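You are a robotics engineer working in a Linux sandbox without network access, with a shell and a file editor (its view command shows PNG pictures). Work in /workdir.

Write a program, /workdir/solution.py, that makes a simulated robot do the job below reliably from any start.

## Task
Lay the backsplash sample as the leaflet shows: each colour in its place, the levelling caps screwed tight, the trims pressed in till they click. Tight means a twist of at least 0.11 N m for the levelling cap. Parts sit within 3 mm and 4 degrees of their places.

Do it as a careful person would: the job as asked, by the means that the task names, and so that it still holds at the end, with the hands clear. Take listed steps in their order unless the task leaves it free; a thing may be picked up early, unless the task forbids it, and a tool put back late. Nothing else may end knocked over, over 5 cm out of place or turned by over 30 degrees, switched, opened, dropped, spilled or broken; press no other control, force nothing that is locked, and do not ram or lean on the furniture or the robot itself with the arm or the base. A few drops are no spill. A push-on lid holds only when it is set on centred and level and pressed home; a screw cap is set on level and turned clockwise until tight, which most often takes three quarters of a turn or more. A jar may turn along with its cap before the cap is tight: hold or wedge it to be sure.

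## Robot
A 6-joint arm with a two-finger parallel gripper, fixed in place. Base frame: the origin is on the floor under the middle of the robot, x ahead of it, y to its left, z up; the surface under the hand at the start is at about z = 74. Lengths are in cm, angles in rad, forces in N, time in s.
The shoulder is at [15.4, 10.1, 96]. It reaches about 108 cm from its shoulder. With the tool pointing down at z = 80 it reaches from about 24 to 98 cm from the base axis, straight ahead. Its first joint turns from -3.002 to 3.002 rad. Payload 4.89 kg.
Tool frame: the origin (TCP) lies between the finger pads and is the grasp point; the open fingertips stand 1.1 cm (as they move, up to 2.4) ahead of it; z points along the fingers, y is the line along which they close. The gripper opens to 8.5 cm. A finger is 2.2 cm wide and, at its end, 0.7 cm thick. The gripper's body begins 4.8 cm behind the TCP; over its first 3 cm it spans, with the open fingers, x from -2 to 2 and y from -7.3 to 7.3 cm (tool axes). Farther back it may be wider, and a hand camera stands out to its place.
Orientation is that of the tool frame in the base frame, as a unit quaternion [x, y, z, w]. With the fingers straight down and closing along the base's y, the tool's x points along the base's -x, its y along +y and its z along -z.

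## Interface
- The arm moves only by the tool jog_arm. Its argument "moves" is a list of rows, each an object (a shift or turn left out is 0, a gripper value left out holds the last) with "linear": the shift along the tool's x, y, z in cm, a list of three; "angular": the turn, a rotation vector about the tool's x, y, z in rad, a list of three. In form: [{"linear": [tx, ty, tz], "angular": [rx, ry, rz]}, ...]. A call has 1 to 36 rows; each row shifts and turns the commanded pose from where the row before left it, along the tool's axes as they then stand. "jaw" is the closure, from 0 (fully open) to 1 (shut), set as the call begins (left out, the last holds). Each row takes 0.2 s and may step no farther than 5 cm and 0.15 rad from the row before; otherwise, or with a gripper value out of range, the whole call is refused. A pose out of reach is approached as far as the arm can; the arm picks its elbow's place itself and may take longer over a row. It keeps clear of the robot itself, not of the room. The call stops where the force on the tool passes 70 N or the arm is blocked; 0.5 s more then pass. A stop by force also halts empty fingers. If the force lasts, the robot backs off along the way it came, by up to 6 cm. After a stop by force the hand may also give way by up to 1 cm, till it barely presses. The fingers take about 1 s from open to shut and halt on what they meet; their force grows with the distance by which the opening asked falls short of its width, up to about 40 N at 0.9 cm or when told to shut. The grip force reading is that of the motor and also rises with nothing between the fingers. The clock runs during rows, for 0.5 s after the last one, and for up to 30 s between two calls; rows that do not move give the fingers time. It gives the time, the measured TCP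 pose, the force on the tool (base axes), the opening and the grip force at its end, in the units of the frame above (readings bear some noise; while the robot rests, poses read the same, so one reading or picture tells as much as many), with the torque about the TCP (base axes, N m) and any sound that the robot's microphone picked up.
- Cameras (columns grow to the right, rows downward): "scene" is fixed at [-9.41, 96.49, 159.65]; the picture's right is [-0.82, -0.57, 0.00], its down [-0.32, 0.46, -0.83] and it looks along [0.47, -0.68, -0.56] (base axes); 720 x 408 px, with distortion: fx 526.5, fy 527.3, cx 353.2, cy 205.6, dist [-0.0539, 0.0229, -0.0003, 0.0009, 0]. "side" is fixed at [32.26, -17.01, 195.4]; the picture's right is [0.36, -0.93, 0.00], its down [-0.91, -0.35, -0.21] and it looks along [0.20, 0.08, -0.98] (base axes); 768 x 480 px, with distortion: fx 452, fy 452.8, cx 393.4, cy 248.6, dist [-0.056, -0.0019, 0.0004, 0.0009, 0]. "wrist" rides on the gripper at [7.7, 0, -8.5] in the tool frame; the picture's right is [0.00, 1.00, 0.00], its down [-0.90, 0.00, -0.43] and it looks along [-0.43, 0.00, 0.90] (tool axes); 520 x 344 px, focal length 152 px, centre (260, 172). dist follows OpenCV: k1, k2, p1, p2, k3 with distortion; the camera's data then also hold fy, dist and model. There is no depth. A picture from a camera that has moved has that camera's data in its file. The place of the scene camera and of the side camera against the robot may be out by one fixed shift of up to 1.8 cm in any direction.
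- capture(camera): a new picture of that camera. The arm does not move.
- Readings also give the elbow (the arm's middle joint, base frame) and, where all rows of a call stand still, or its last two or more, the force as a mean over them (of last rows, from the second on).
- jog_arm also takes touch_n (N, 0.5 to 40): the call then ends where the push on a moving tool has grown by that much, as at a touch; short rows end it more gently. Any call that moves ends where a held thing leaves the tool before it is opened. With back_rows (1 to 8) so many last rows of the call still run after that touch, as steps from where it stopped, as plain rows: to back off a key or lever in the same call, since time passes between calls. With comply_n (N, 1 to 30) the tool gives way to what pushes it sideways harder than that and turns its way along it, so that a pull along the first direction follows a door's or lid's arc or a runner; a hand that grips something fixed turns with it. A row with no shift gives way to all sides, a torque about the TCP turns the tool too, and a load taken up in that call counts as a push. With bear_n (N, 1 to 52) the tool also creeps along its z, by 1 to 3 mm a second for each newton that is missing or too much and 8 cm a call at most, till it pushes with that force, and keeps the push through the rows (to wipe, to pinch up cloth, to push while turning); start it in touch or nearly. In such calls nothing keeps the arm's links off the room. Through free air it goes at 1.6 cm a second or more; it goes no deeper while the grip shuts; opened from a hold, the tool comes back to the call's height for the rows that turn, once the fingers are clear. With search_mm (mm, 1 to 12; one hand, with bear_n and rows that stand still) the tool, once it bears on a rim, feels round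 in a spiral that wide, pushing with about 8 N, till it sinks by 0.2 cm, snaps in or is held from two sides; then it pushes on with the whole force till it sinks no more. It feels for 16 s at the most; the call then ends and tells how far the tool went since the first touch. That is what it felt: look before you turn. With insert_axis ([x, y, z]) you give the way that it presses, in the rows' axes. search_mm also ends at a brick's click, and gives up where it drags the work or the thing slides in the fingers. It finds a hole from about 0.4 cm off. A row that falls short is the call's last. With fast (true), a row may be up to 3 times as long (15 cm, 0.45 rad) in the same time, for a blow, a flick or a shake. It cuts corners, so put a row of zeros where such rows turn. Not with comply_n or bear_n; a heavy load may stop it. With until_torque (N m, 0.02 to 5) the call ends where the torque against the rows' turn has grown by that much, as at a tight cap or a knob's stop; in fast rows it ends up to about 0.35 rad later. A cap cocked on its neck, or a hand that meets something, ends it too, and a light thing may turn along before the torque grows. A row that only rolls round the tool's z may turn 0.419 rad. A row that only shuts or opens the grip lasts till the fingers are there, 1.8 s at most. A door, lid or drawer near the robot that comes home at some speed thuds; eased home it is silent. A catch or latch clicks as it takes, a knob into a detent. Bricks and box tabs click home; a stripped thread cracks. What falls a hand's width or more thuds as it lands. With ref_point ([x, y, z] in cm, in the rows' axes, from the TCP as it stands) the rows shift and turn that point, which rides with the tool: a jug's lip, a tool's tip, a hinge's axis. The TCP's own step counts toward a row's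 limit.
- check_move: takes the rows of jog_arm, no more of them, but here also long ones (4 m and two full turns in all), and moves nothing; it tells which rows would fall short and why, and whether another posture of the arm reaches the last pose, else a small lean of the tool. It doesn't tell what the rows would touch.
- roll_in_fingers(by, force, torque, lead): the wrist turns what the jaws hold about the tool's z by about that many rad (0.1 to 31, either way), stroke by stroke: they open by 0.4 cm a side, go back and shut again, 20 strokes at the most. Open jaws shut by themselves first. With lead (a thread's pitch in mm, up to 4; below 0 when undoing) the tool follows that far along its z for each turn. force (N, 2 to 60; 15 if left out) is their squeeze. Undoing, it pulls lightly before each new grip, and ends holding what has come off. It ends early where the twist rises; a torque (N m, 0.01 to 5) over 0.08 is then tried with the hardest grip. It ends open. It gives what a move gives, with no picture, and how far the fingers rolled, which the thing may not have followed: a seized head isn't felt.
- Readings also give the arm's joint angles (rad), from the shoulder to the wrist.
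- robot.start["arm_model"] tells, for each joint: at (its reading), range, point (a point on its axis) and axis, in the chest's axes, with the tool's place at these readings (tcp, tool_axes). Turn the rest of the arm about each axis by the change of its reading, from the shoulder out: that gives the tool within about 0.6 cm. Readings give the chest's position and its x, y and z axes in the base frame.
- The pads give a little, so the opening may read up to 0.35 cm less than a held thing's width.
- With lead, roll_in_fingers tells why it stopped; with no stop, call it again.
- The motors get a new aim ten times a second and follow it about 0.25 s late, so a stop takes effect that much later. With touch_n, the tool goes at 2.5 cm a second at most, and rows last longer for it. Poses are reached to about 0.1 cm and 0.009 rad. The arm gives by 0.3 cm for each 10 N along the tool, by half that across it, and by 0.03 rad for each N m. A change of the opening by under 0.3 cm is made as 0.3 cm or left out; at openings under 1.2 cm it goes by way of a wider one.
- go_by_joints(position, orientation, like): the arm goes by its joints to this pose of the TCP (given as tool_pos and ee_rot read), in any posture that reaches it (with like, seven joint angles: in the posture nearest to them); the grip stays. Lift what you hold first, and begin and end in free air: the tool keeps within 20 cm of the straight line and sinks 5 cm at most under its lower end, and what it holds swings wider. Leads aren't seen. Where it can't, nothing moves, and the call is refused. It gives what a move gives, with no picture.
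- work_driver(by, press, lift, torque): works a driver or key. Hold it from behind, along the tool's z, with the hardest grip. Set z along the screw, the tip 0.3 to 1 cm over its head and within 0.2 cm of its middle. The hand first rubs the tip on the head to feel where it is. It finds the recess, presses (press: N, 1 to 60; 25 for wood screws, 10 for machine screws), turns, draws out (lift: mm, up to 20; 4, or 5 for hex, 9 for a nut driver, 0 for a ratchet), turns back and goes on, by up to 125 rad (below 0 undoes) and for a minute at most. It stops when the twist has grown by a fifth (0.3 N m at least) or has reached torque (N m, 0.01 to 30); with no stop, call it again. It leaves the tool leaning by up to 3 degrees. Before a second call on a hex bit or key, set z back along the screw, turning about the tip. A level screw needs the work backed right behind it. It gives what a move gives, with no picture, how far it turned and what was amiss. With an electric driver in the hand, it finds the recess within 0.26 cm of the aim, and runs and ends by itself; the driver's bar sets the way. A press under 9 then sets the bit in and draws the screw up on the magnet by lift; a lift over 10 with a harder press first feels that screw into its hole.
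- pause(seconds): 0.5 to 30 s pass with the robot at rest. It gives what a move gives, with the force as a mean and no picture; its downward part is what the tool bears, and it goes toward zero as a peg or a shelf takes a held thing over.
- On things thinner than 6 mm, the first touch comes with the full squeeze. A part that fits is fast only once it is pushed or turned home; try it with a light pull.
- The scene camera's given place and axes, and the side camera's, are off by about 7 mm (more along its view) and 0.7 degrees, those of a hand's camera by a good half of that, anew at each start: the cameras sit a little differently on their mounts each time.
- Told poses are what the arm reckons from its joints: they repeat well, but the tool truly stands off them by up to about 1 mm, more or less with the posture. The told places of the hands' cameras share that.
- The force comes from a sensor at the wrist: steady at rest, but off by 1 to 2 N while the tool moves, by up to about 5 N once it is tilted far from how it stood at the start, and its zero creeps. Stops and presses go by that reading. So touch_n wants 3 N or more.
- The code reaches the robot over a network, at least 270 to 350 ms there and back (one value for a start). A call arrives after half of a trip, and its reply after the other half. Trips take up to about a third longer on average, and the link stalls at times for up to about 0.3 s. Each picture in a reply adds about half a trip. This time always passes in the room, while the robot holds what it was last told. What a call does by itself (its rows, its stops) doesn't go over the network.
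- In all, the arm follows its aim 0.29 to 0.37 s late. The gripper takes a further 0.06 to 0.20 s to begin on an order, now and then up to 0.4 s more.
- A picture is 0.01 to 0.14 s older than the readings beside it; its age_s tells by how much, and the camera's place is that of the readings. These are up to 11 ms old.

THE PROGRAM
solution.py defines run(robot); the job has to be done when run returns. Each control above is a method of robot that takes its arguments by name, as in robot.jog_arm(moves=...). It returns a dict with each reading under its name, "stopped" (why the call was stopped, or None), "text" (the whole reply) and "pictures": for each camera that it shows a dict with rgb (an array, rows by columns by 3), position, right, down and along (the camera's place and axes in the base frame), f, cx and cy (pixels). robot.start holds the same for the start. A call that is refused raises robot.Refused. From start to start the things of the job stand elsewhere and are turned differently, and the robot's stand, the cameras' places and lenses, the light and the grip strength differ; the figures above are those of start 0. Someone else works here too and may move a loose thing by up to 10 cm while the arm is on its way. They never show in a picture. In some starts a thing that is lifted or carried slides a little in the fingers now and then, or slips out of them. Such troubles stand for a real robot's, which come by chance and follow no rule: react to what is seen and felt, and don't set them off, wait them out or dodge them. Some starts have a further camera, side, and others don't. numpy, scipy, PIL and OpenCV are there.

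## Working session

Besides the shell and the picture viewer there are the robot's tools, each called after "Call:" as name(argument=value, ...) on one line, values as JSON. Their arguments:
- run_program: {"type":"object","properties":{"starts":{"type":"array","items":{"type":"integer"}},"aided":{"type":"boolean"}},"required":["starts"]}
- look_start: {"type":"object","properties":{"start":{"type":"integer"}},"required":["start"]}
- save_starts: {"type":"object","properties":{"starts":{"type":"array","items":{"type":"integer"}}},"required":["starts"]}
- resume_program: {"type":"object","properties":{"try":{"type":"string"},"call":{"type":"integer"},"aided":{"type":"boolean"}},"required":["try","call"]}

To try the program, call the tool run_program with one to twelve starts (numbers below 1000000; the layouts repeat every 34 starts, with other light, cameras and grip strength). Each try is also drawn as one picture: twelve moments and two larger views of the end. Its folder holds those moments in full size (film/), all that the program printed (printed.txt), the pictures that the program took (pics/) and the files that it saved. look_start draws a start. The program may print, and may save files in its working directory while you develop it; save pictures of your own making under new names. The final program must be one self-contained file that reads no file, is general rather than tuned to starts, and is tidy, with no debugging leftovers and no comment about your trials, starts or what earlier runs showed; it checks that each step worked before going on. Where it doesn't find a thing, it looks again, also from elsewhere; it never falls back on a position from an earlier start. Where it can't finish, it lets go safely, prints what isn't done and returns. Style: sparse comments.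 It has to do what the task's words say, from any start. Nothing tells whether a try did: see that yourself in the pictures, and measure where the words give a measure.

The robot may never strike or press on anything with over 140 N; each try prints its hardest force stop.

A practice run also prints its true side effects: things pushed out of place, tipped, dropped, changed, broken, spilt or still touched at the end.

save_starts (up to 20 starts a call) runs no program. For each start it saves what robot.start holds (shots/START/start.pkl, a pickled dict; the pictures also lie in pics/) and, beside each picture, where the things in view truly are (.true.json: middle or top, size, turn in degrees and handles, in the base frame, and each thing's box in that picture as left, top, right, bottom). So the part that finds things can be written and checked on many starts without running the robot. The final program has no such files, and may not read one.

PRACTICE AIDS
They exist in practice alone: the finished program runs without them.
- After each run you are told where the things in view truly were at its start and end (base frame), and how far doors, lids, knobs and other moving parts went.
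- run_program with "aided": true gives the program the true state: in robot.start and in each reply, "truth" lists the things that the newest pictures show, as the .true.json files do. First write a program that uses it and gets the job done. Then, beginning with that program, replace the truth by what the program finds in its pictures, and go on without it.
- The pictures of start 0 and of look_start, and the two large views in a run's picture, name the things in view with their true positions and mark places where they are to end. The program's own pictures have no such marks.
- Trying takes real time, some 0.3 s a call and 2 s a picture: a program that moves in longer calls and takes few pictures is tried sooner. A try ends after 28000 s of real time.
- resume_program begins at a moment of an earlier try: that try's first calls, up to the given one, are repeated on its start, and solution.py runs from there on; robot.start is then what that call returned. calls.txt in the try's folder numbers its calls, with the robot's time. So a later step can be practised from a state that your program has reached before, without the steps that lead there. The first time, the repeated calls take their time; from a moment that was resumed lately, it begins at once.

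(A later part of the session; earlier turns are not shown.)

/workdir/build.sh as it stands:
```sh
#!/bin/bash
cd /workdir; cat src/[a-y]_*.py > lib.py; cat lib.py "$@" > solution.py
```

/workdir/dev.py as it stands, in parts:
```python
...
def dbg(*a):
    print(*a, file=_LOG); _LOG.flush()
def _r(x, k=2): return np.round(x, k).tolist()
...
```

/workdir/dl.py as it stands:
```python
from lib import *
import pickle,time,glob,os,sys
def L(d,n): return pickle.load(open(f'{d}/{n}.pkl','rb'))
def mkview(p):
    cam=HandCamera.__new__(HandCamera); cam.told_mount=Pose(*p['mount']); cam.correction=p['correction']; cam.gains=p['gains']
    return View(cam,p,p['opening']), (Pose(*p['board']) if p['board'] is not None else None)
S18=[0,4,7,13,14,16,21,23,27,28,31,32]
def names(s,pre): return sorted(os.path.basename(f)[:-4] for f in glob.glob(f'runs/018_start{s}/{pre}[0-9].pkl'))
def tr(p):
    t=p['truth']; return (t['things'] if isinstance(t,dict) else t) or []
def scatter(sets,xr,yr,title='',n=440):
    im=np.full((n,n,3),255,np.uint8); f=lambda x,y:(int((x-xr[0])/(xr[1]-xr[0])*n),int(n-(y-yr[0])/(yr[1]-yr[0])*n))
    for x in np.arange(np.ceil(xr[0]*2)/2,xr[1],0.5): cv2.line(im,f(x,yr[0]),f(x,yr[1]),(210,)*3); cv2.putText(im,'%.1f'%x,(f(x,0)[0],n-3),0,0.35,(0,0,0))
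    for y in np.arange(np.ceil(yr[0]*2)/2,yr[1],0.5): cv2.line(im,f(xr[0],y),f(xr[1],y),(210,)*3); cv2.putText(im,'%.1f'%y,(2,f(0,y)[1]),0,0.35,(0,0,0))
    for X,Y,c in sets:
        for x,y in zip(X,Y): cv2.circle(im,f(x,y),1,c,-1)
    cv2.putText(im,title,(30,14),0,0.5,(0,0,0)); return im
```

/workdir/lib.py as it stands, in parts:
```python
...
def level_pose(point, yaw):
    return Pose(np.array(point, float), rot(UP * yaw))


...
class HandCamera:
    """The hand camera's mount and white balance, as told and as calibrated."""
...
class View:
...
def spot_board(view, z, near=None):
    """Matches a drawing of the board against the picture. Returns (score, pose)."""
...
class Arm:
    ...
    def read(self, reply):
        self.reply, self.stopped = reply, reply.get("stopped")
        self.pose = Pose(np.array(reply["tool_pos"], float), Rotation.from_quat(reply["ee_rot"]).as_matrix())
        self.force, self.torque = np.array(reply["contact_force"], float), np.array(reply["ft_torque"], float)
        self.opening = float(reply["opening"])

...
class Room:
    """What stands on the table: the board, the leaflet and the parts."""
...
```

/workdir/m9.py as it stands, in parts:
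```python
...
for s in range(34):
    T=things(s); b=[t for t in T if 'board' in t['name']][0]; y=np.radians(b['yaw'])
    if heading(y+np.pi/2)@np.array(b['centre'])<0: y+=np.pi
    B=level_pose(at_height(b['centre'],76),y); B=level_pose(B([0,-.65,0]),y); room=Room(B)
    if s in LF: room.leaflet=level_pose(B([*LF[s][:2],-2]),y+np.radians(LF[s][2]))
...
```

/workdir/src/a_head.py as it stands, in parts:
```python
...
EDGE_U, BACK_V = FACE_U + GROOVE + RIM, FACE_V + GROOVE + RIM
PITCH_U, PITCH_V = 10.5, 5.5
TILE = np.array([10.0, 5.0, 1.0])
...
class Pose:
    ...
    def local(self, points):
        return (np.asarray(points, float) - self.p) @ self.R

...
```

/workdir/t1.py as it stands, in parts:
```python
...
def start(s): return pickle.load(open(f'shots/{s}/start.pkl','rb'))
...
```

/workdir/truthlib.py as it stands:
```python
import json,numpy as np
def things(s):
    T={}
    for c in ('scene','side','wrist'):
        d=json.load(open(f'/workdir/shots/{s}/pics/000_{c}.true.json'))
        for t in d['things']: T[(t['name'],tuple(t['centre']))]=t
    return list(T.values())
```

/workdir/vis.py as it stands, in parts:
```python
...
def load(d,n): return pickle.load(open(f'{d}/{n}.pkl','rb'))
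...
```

```bash
cd /workdir && cat > m10.py <<'E'
from t1 import *
import json
out={}
for s in range(34):
    st=start(s); cam=HandCamera(st); best=(0,None)
    for c in ('side','wrist'):
        v=View(cam,st['pictures'][c],8.52)
        if c=='side': v.clear[:]=1
        r=spot_board(v,76.)
        if r[0]>best[0]: best=r
    b=best[1]; y=np.radians(round(np.degrees(b.yaw)/45)*45); out[s]=[*b.p[:2].round(1).tolist(),float(y)]
    print(s,'%.2f'%best[0],b.p[:2].round(1),round(np.degrees(b.yaw)),end=' | ')
json.dump(out,open('boards.json','w'))
E
python3 m10.py
python3 - <<'E'
s=open('/workdir/m9.py').read()
a=s.index("b=[t for t in T if 'board'"); b=s.index("room=Room(B)")
s=s[:a]+"import json; bx,by,y=json.load(open('boards.json'))[str(s)]; B=level_pose([bx,by,76],y); "+s[b:]
open('/workdir/m9.py','w').write(s)
E
echo; python3 m9.py
```

```text
0 0.70 [61.9 -9.7] -88 | 1 0.79 [61.6 10.7] -92 | 2 0.85 [44. 44.] -44 | 3 0.92 [42.8 44. ] -44 | 4 0.87 [72.2 20.6] -88 | 5 0.84 [62.2 29.8] -92 | 6 0.89 [63.  21.2] -88 | 7 0.69 [67.8 25.3] -92 | 8 0.93 [36.  50.8] -44 | 9 0.73 [63.7 11.1] -92 | 10 0.64 [61.8 11.5] -88 | 11 0.89 [63.5 28.4] -92 | 12 0.82 [61.9 20.3] -92 | 13 0.88 [64.1 19.9] -88 | 14 0.93 [ 57.4 -38. ] -136 | 15 0.95 [64.8  8.1] -88 | 16 0.89 [43.4 44.3] -44 | 17 0.77 [62.1 10.3] -92 | 18 0.91 [63.3 26.6] -88 | 19 0.91 [62.2 23.6] -92 | 20 0.93 [43.6 44.7] -44 | 21 0.90 [63.8 11.4] -92 | 22 0.91 [62.2  8.9] -92 | 23 0.92 [71.8 13.9] -88 | 24 0.91 [64.3 10.3] -88 | 25 0.84 [44.4 43.2] -44 | 26 0.74 [44.1 43.8] -44 | 27 0.86 [62.4 10.2] -92 | 28 0.87 [63.5 20.6] -92 | 29 0.88 [63.2  2. ] -92 | 30 0.86 [63.7 10.2] -88 | 31 0.82 [62.4 15. ] -92 | 32 0.87 [62.1  9.6] -92 | 33 0.91 [62.4  7.9] -88 | 
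0 16 0.1s cap r93 lean0.1 c1.21
1 16 0.2s t r97 drag10 l0.40 c4.4 sq17.2
2 16 0.2s t r91 drag4 l0.25 c4.5 sq6.3
3 16 0.1s 
4 16 0.2s t r102 drag16 l0.55 c4.2 sq15.2
5 16 0.3s t r95 drag9 l0.25 c4.5 sq3.5 | t r98 drag12 l0.40 c4.4 sq14.3
6 16 0.3s t r97 drag10 l0.40 c4.4 sq4.5 | t r97 drag10 l0.40 c4.4 sq26.2
7 16 0.4s tile r85 lean0.0 c0.26 | t r96 drag9 l0.25 c4.5 sq5.2 | t r100 drag14 l0.40 c3.7 sq4.7 | t r101 drag15 l0.55 c4.2 sq15.8
8 16 0.2s t r93 drag8 l0.25 c4.5 sq27.8
9 16 0.1s long r72 lean0.0 c0.25
10 16 0.1s 
11 16 0.2s t r104 drag18 l0.70 c3.0 sq20.3
12 16 0.2s t r96 drag10 l0.25 c4.0 sq20.2
13 16 0.2s t r95 drag9 l0.25 c4.5 sq11.3 | shortL r92 lean0.0 c-1.88
14 16 0.3s t r94 drag8 l0.25 c3.2 sq-0.7 | t r104 drag18 l0.70 c3.0 sq17.6
15 16 0.1s 
16 16 0.2s t r97 drag10 l0.40 c4.4 sq18.3 | shortL r94 lean0.1 c3.68
17 16 0.3s t r93 drag6 l0.25 c4.5 sq3.4 | t r98 drag12 l0.40 c4.4 sq19.0
18 16 0.4s t r92 drag6 l0.25 c4.5 sq3.5 | t r93 drag8 l0.25 c4.5 sq18.9 | t r104 drag18 l0.70 c3.0 sq4.6
19 16 0.3s t r97 drag10 l0.40 c4.4 sq3.3 | t r99 drag12 l0.40 c4.4 sq25.2
20 16 0.2s t r95 drag9 l0.25 c4.5 sq20.8
21 16 0.1s 
22 16 0.2s t r94 drag8 l0.25 c4.5 sq23.4
23 16 0.3s t r98 drag12 l0.40 c4.4 sq9.6 | t r102 drag15 l0.55 c4.2 sq17.6 | cap r96 lean0.3 c1.93
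24 16 0.1s 
25 16 0.2s t r93 drag6 l0.25 c4.5 sq13.0
26 16 0.1s 
27 16 0.2s t r93 drag8 l0.25 c3.1 sq2.5
28 16 0.2s t r103 drag16 l0.70 c3.0 sq17.0
29 16 0.1s cap r93 lean0.1 c4.52
30 16 0.2s t r94 drag8 l0.25 c4.5 sq11.5
31 16 0.1s 
32 16 0.1s 
33 16 0.2s t r67 drag3 l0.00 c2.2 sq0.9
```

Call:
run_program(starts=[1,14], aided=true)

```text
start 1: the program ran to its end; ended at 1477 s after 519 calls; force stops 0; side effects: none; picture: runs/019_start1/film.png
truly, at the start (base frame, cm): backsplash tile middle [54.5, 50.3, 74.5], turned 168.0 degrees; backsplash tile middle [66.0, 34.2, 74.5], turned 171.0 degrees; backsplash tile middle [88.5, 51.0, 74.5], turned -13.0 degrees; backsplash tile middle [41.9, -35.4, 74.5], turned -127.0 degrees; backsplash tile middle [72.9, 45.9, 74.5], turned 59.0 degrees; backsplash tile middle [47.1, 33.0, 74.5], turned 87.0 degrees; backsplash tile middle [59.0, 61.9, 74.5], turned 149.0 degrees; backsplash tile middle [42.0, -10.0, 74.5], turned 5.0 degrees; backsplash tile middle [73.7, -44.1, 74.5], turned 162.0 degrees; levelling cap middle [76.0, -16.4, 75.3], turned -15.0 degrees; levelling cap middle [52.3, -28.1, 75.3], turned 127.0 degrees; levelling cap middle [82.4, -7.8, 75.3], turned 141.0 degrees; levelling cap middle [53.7, -20.7, 75.3], turned 22.0 degrees; long trim middle [77.5, 11.1, 75.2], turned -90.0 degrees; short trim middle [69.0, -30.8, 74.7], turned 89.0 degrees; short trim middle [89.8, -26.4, 74.7], turned 35.0 degrees
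truly, at the end (base frame, cm): backsplash tile middle [57.1, 10.0, 76.5], turned 90.0 degrees; backsplash tile middle [62.6, 20.3, 76.5], turned -90.0 degrees; backsplash tile middle [57.1, 20.3, 76.5], turned 90.0 degrees; backsplash tile middle [67.8, 9.9, 76.5], turned -90.0 degrees; backsplash tile middle [62.4, 9.9, 76.5], turned 90.0 degrees; backsplash tile middle [67.8, 20.3, 76.5], turned 90.0 degrees; backsplash tile middle [67.9, -0.6, 76.5], turned 90.0 degrees; backsplash tile middle [62.5, -0.6, 76.5], turned -90.0 degrees; backsplash tile middle [57.1, -0.6, 76.5], turned 90.0 degrees; levelling cap middle [59.8, 15.1, 78.3], turned 88.0 degrees; levelling cap middle [65.2, 4.7, 78.3], turned 48.0 degrees; levelling cap middle [59.8, 4.7, 78.3], turned 36.0 degrees; levelling cap middle [65.2, 15.1, 78.3], turned 123.0 degrees; long trim middle [71.3, 9.9, 76.8], turned -90.0 degrees; short trim middle [62.5, 26.3, 76.8], turned -90.0 degrees; short trim middle [62.5, -6.4, 76.8], turned -90.0 degrees

start 14: the program ran to its end; ended at 1369 s after 472 calls; force stops 0; side effects: none; picture: runs/019_start14/film.png
truly, at the start (base frame, cm): backsplash tile middle [86.4, -13.6, 74.5], turned -175.0 degrees; backsplash tile middle [82.7, -25.5, 74.5], turned 138.0 degrees; backsplash tile middle [108.4, -18.7, 74.5], turned -19.0 degrees; backsplash tile middle [54.3, -80.5, 74.5], turned 86.0 degrees; backsplash tile middle [56.3, -13.9, 74.5], turned -71.0 degrees; backsplash tile middle [94.6, -2.1, 74.5], turned 42.0 degrees; backsplash tile middle [94.8, -26.5, 74.5], turned -35.0 degrees; backsplash tile middle [37.5, -51.4, 74.5], turned -45.0 degrees; backsplash tile middle [24.1, -57.7, 74.5], turned -112.0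 degrees; levelling cap middle [30.9, -32.3, 75.3], turned -149.0 degrees; levelling cap middle [36.8, -83.2, 75.3], turned -66.0 degrees; levelling cap middle [37.4, -60.5, 75.3], turned 45.0 degrees; levelling cap middle [32.5, -40.5, 75.3], turned -66.0 degrees; long trim middle [72.5, -48.5, 75.2], turned 43.0 degrees; short trim middle [43.0, -67.4, 75.2], turned -52.0 degrees; short trim middle [48.5, -69.7, 75.2], turned -45.0 degrees
truly, at the end (base frame, cm): backsplash tile middle [69.6, -33.6, 76.5], turned -135.0 degrees; backsplash tile middle [62.2, -41.0, 76.5], turned 45.0 degrees; backsplash tile middle [62.0, -26.0, 76.5], turned 45.0 degrees; backsplash tile middle [47.2, -40.6, 76.5], turned 45.0 degrees; backsplash tile middle [58.5, -37.2, 76.5], turned -135.0 degrees; backsplash tile middle [54.6, -33.4, 76.5], turned 45.0 degrees; backsplash tile middle [54.8, -48.3, 76.5], turned -135.0 degrees; backsplash tile middle [51.0, -44.5, 76.5], turned -136.0 degrees; backsplash tile middle [65.8, -29.9, 76.5], turned 45.0 degrees; levelling cap middle [56.6, -42.7, 78.3], turned 109.0 degrees; levelling cap middle [52.8, -38.9, 78.3], turned -129.0 degrees; levelling cap middle [60.2, -31.6, 78.3], turned 146.0 degrees; levelling cap middle [64.0, -35.4, 78.3], turned 38.0 degrees; long trim middle [64.7, -43.4, 76.8], turned 45.0 degrees; short trim middle [70.0, -25.6, 76.8], turned 45.0 degrees; short trim middle [46.8, -48.7, 76.8], turned 45.0 degrees
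```

```bash
cd /workdir
for s in 1 14; do grep -v '^  c' runs/019_start$s/log.txt | cut -c1-150 | awk '{printf "%s; ", $0} END{print ""}'; echo; done
```

```text
board [62.55, 9.89, 75.98] -1.5703 leaflet [3.3, 24.1, -2.0] ['t7', 'a6', 'w8', 't6', 'c7', 'c8', 'c6', 't4', 'c9', 'a5', 'w3', 's3', 'a3', 'l4', 's4'; hold tile amber [0.08, -0.02, -0.03] [0.0, -0.004, 0.002] 0.7 1; seat 0 0 0.02 [-1.0, 13.0, 0.0]; top 1.01; hold tile white [0.03, -0.02, -0.02] [-0.0, -0.002, 0.001] 0.62 1; seat -1 0 -0.03 [1.8, -1.8, 0.0]; top 1.05; hold tile teal [0.19, -0.02, -0.04] [0.0, 0.001, -0.0] 0.95 1; seat 1 0 0.01 [-0.5, 0.5, 0.0]; top 1.04; pushed 1 0 0 -0.1; pushed -1 0 0 -0.02; hold tile white [0.11, 0.03, -0.01] [0.0, -0.004, 0.004] 0.95 2; seat 0 1 -0.0 [2.9, -0.5, 0.0]; top 1.02; hold tile teal [-0.06, 0.02, -0.04] [-0.0, -0.001, -0.0] 0.71 1; seat -1 1 0.02 [0.0, 2.7, 0.0]; top 1.02; hold tile amber [0.06, -0.05, -0.03] [-0.0, 0.02, 0.002] 0.84 2; seat 1 1 0.01 [2.4, -3.3, 0.0]; top 1.03; pushed -1 1 1 -0.07; pushed 0 1 1 -0.07; pushed 1 1 1 -0.11; pushed 1 1 0 -0.05; pushed -1 1 0 -0.01; hold tile teal [0.2, -0.01, -0.02] [-0.0, 0.003, -0.002] 0.81 1; seat 0 -1 0.01 [-0.5, 5.5, 0.0]; top 1.02; hold tile amber [0.08, -0.01, -0.04] [0.0, 0.009, -0.001] 0.96 2; seat -1 -1 -0.03 [-5.3, -2.0, 0.0]; top 1.02; hold tile white [0.01, -0.01, -0.02] [0.0, 0.006, 0.004] 0.72 1; seat 1 -1 0.03 [-0.7, 2.9, 0.0]; top 1.03; pushed -1 -1 1 -0.16; pushed 0 -1 1 -0.13; pushed 1 -1 1 -0.14; pushed 1 -1 0 -0.03; pushed -1 -1 0 -0.02; tile (-1, 0) white white 1.0 [0.1, 0.13] -0.4; tile (-1, 1) teal teal 0.82 [0.14, -0.14] 0.1; tile (-1, -1) amber amber 1.0 [0.11, 0.16] 0.1; tile (0, 0) amber amber 0.99 [-0.01, -0.01] 0.2; tile (0, 1) white white 0.83 [-0.0, -0.08] 0.3; tile (0, -1) teal teal 0.98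 [-0.13, 0.2] -0.1; tile (1, 0) teal teal 1.0 [-0.07, 0.07] 0.1; tile (1, 1) amber amber 0.99 [-0.0, -0.14] -0.1; tile (1, -1) white white 1.0 [0.01, 0.12] 0.1; hold cap  [0.04, 0.04, -0.02] [-0.0, 0.001, -0.0] 0.9 2; cap on -0.04; roll the twist at the wrist rose to the torque asked for 1.03; cap top 3.74; hold cap  [0.01, 0.02, -0.02] [-0.0, 0.001, -0.0] 0.88 2; cap on 0.34; searched -0.07 None; roll None 1.35; roll the twist at the wrist rose to the torque asked for 1.25; cap top 3.72; hold cap  [0.04, 0.03, -0.02] [-0.0, 0.002, -0.0] 0.9 2; cap on -0.03; roll the twist at the wrist rose to the torque asked for 1.13; cap top 3.74; hold cap  [0.01, 0.01, -0.01] [-0.0, 0.001, -0.0] 0.93 2; cap on -0.02; roll None 1.16; roll the twist at the wrist rose to the torque asked for 1.1; cap top 3.71; tile (-1, 0) white white 0.82 [0.17, 0.01] -0.5; tile (-1, 1) teal teal 0.78 [0.2, -0.22] -0.3; tile (-1, -1) amber amber 0.91 [0.18, 0.04] 0.1; tile (0, 0) amber amber 0.64 [0.09, -0.15] 0.4; tile (0, 1) white white 0.84 [0.08, -0.21] 0.2; tile (0, -1) teal teal 0.86 [-0.03, 0.07] -0.1; tile (1, 0) teal teal 0.82 [-0.02, -0.05] 0.3; tile (1, 1) amber amber 0.9 [0.06, -0.22] 0.1; tile (1, -1) white white 0.93 [0.09, 0.03] 0.2; hold long  [0.01, -0.05, -0.01] [0.0, -0.004, 0.006] 0.64 0; insert 0 0 0.12 [-1.0, -7.0, 0.0] [-0.1, -0.7, 1.0]; press 2.16 snap 31.8 2.06; room -1 [5.1, 7.6, 0.5, 0.3, 5.6, 2.5, 6.0, 7.4, 13.3, 10.7]; room 1 [0.5, 0.3, 5.1, 7.6, 5.6, 2.5, 6.0, 7.4, 13.8, 16.3]; rolled 1 -0.01; hold short  [0.25, -0.01, -0.0] [-0.0, -0.0, -0.002] 0.7 1; insert 0 0 0.1 [-1.9, 3.1, 0.0] [0.0, -0.2, 1.6]; press 2.13 snap 16.8 2.04; room -1 [4.1, 6.6, 0.5, 0.3, 5.5, 2.0, 5.9, 7.3, 12.2, 10.6]; room 1 [0.5, 0.3, 5.1, 7.6, 5.5, 2.4, 5.9, 7.3, 13.7, 16.2]; rolled -1 -0.04; hold short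  [-0.01, 0.0, 0.01] [-0.0, 0.002, 0.001] 0.76 1; insert 0 0 0.31 [-0.0, -5.0, 0.0] [1.4, -0.3, 0.2]; insert 0.1 0 0.21 [7.5, 1.7, 0.0] [0.4, 0.3, 1.2]; press 2.04 None 55.7 2.02; rolled -1 -0.08; rolled -1 0.03; hold short  [0.28, -0.0, 0.0] [-0.0, 0.002, -0.0] 0.73 1; insert 0 0 0.37 [4.0, -4.0, 0.0] [0.9, 0.3, 0.5]; insert 0.1 0 0.1 [-1.9, 2.5, 0.0] [-0.1, -0.1, 1.6]; press 2.15 snap 17.8 2.07; tile (-1, 0) white white 0.82 [0.16, -0.0] -0.5; tile (-1, 1) teal teal 0.92 [0.18, -0.15] -0.2; tile (-1, -1) amber amber 0.91 [0.16, 0.05] 0.1; tile (0, 0) amber amber 0.61 [0.05, -0.15] 0.4; tile (0, 1) white white 0.85 [0.07, -0.15] 0.1; tile (0, -1) teal teal 0.85 [-0.06, 0.07] 0.1; tile (1, 0) teal teal 0.84 [-0.03, -0.03] 0.3; tile (1, 1) amber amber 0.87 [-0.03, -0.21] 0.0; tile (1, -1) white white 0.95 [0.07, 0.04] 0.0; 

board [58.37, -37.26, 75.99] -2.3593 leaflet [2.7, 24.3, -2.0] ['a7', 't10', 't8', 'w9', 'w9', 'c6', 'c9', 's6', 'c6', 'a5', 't5', 'w6', 'c5', 's4', '; PROBLEM lay_tile a move was stopped: stopped in row 3: the held thing left the tool; the commanded pose is now the measured one; hold tile amber [0.05, -0.04, -0.01] [-0.0, -0.001, -0.001] 0.92 2; seat 0 0 -0.01 [-1.4, -4.2, 0.0]; top 1.05; hold tile white [-0.03, -0.02, -0.02] [-0.0, -0.001, 0.005] 0.88 2; seat -1 0 0.5 [4.4, -2.6, 0.0]; searched -0.03 stopped in row 4: it sank and bears again, or is held from two sides; the commanded pose is now the measured one; top 1.08; hold tile teal [0.2, -0.01, -0.06] [-0.0, 0.013, 0.005] 0.93 2; seat 1 0 -0.01 [-3.4, 3.9, 0.0]; top 1.06; pushed 1 0 0 -0.08; pushed -1 0 0 -0.08; hold tile white [0.01, -0.02, 0.0] [-0.0, -0.002, 0.002] 0.93 2; seat 0 1 0.08 [1.1, -5.4, 0.0]; top 1.08; hold tile teal [-0.01, -0.0, -0.01] [-0.0, -0.002, -0.0] 0.92 2; seat -1 1 0.1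 [1.7, -6.0, 0.0]; top 1.05; hold tile amber [0.09, -0.05, -0.01] [-0.0, 0.011, 0.001] 0.9 2; seat 1 1 0.14 [-1.4, 5.7, 0.0]; top 1.06; pushed -1 1 1 -0.17; pushed 0 1 1 -0.09; pushed 1 1 1 -0.11; pushed 1 1 0 -0.07; pushed -1 1 0 -0.02; hold tile teal [0.02, 0.02, -0.01] [0.0, 0.009, 0.007] 0.92 2; seat 0 -1 0.11 [-0.6, 4.5, 0.0]; top 1.07; hold tile amber [0.01, -0.01, -0.01] [-0.0, 0.003, -0.001] 0.9 2; seat -1 -1 0.1 [0.0, 0.0, 0.0]; top 1.05; hold tile white [0.07, -0.0, -0.04] [0.0, 0.015, -0.001] 0.94 2; seat 1 -1 0.08 [3.2, 3.9, 0.0]; top 1.05; pushed -1 -1 1 -0.01; pushed 0 -1 1 -0.06; pushed 1 -1 1 -0.04; pushed 1 -1 0 -0.05; pushed -1 -1 0 -0.08; tile (-1, 0) white white 0.98 [0.15, 0.01] 0.1; tile (-1, 1) teal teal 0.83 [0.08, -0.23] 0.4; tile (-1, -1) amber amber 0.98 [0.09, 0.07] 0.6; tile (0, 0) amber amber 1.0 [0.02, -0.01] -0.1; tile (0, 1) white white 0.96 [0.02, -0.1] 0.7; tile (0, -1) teal teal 1.0 [0.05, 0.11] 0.9; tile (1, 0) teal teal 0.98 [-0.08, 0.04] -0.8; tile (1, 1) amber amber 0.97 [-0.1, -0.1] 0.4; tile (1, -1) white white 1.0 [-0.1, 0.15] 0.3; hold cap  [-0.01, 0.04, -0.02] [0.0, 0.001, 0.0] 0.9 2; cap on -0.03; roll the twist at the wrist rose to the torque asked for 1.08; cap top 3.77; hold cap  [0.01, 0.02, -0.02] [-0.0, 0.001, -0.0] 0.9 2; cap on -0.03; roll None 1.27; roll the twist at the wrist rose to the torque asked for 1.16; cap top 3.75; hold cap  [0.01, 0.0, -0.01] [-0.0, 0.0, -0.0] 0.9 2; cap on -0.07; roll the twist at the wrist rose to the torque asked for 1.07; cap top 3.75; hold cap  [-0.0, 0.01, -0.01] [-0.0, -0.0, 0.0] 0.93 2; cap on -0.09; roll None 1.07; roll the twist at the wrist rose to the torque asked for 1.03; cap top 3.76; tile (-1, 0) white white 0.82 [0.14, 0.02] 0.0; tile (-1, 1) teal teal 0.78 [0.09, -0.19] 0.2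; tile (-1, -1) amber amber 0.92 [0.07, 0.09] 0.5; tile (0, 0) amber amber 0.61 [-0.03, -0.02] 0.0; tile (0, 1) white white 0.82 [0.0, -0.15] 0.1; tile (0, -1) teal teal 0.86 [0.02, 0.06] 0.4; tile (1, 0) teal teal 0.82 [-0.08, -0.03] -0.9; tile (1, 1) amber amber 0.89 [-0.07, -0.19] -0.1; tile (1, -1) white white 0.94 [-0.11, 0.07] 0.2; hold long  [0.0, 0.06, -0.0] [0.0, -0.012, -0.003] 0.77 0; insert 0 0 0.09 [0.7, -0.7, 0.0] [0.4, 0.7, -0.3]; press 2.21 snap 28.7 2.07; hold short  [-0.01, 0.02, -0.01] [0.0, 0.003, 0.0] 0.79 1; insert 0 0 0.43 [-2.9, -7.7, 0.0] [-0.1, -0.3, 1.2]; insert 0.1 0 0.24 [-6.0, -6.1, 0.0] [0.6, -0.7, 1.4]; press 2.19 snap 15.9 2.08; hold short  [0.08, -0.01, 0.0] [0.0, -0.001, 0.0] 0.76 1; insert 0 0 0.33 [2.8, 1.4, 0.0] [0.0, 0.2, 0.0]; insert 0.1 0 0.26 [-0.0, 4.2, 0.0] [0.3, 0.4, -0.3]; insert -0.1 0 0.29 [1.3, -5.1, 0.0] [0.1, 0.1, 2.2]; insert 0 0.1 0.5 [3.1, 6.6, 0.0] [0.2, 0.3, 1.6]; insert 0 -0.1 0.28 [-2.5, -13.6, 0.0] [1.2, -0.4, 1.4]; insert 0.2 0 0.06 [2.1, -1.4, 0.0] [0.6, 0.1, 2.0]; press 2.19 snap 17.2 2.06; tile (-1, 0) white white 0.83 [0.12, 0.05] -0.0; tile (-1, 1) teal teal 0.97 [0.05, -0.08] -0.0; tile (-1, -1) amber amber 0.91 [0.08, 0.07] 0.7; tile (0, 0) amber amber 0.64 [-0.01, -0.01] -0.3; tile (0, 1) white white 0.72 [0.02, -0.07] 0.1; tile (0, -1) teal teal 0.88 [0.03, 0.1] 0.6; tile (1, 0) teal teal 0.84 [-0.07, -0.03] -0.7; tile (1, 1) amber amber 0.91 [-0.07, -0.21] -0.1; tile (1, -1) white white 0.96 [-0.1, 0.08] 0.2; 
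```

View /workdir/runs/019_start1/film.png

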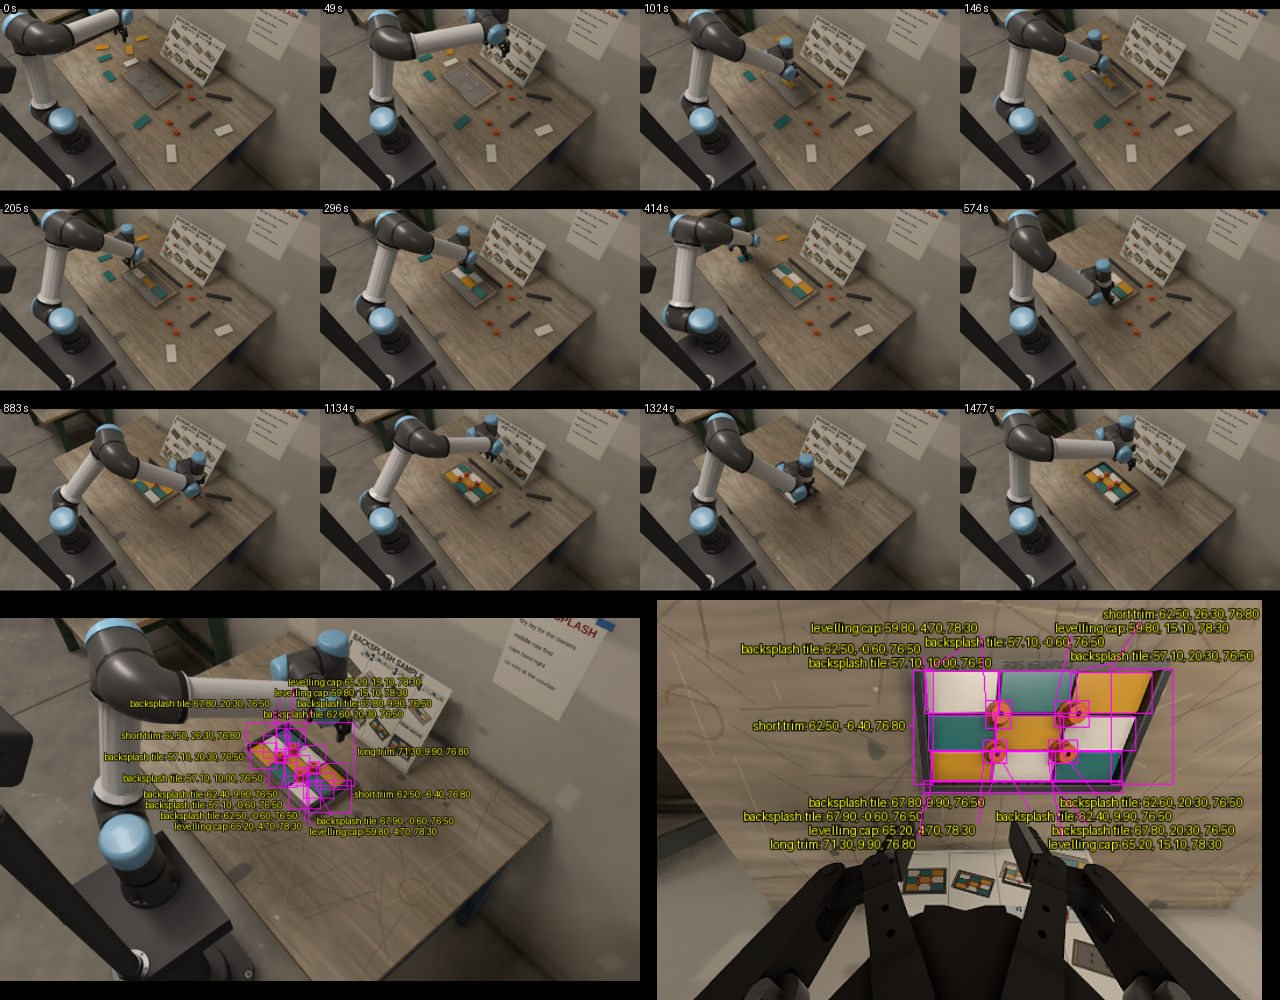

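```bash
cd /workdir && python3 - <<'E'
s=open('src/a_head.py').read()
s=s.replace("PITCH_U, PITCH_V = 10.5, 5.5","PITCH_U, PITCH_V = 10.4, 5.4")
open('src/a_head.py','w').write(s)
s=open('src/g_job.py').read()
s=s.replace("row * (PITCH_V + 0.5)","row * (PITCH_V + 0.6)").replace("(FINGER_HALF - 0.08)","(FINGER_HALF + 0.03)").replace("FINGER_HALF + 1.1)","FINGER_HALF + 1.2)")
s=s.replace("    job.rise(10)\n","    job.rise(10)\n    dbg('END', job.arm.reply['time'])\n")
open('src/g_job.py','w').write(s)
s=open('src/f_hand.py').read()
s=s.replace('''        if lost:
''','''        if lost:
            dbg("LOST", lost.kind, _r(self.board.local(arm.pose.p), 1))
''')
open('src/f_hand.py','w').write(s)
E
cat > sum.py <<'E'
import sys,glob,re,os
for d in sorted(glob.glob('runs/%s_start*'%sys.argv[1]),key=lambda d:int(d.split('start')[1])):
    o=[]; c=''
    for l in open(d+'/log.txt'):
        w=l.split()
        if l.startswith('  c'): c=w[0]; continue
        nums=[float(x) for x in re.findall(r'-?\d+\.?\d*',l)]
        if w[0] in('PROBLEM','LOST','END','NOTE'): o.append(c+' '+l.strip().replace('; the commanded pose is now the measured one','').replace('a move was stopped: ','')[:110])
        elif w[0]=='board' and 'None' in l: o.append('NOLEAFLET')
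        elif w[0]=='hold' and (abs(nums[0])>0.35 or abs(nums[2])>0.12 or abs(nums[4])>0.03 or nums[6]<0.5): o.append(c+' '+l.strip())
        elif w[0]=='searched': o.append('srch%.2f'%nums[0])
        elif w[0]=='top' and abs(nums[0]-1.04)>0.1: o.append(c+' '+l.strip())
        elif l.startswith('cap top') and abs(nums[0]-3.73)>0.1: o.append(c+' '+l.strip())
        elif w[0]=='roll' and 'None' not in l and 'torque asked' not in l: o.append(c+' '+l.strip()[:80])
        elif w[0]=='tile' and (w[3]!=w[4] or nums[2]<0.5 or max(abs(nums[3]),abs(nums[4]))>0.22 or abs(nums[5])>2): o.append(c+' '+l.strip())
        elif w[0]=='insert': o.append('i(%s,%s)%.2f'%(w[1],w[2],nums[2]))
        elif w[0]=='press': o.append('P'+'/'.join(w[1:]))
        elif w[0]=='rolled': o.append('R'+w[1])
    print(d.split('_')[1],' '.join(o), '|',open(d+'/printed.txt').read().strip()[-300:])
E
./build.sh dev.py
```

```text
(no output)
```

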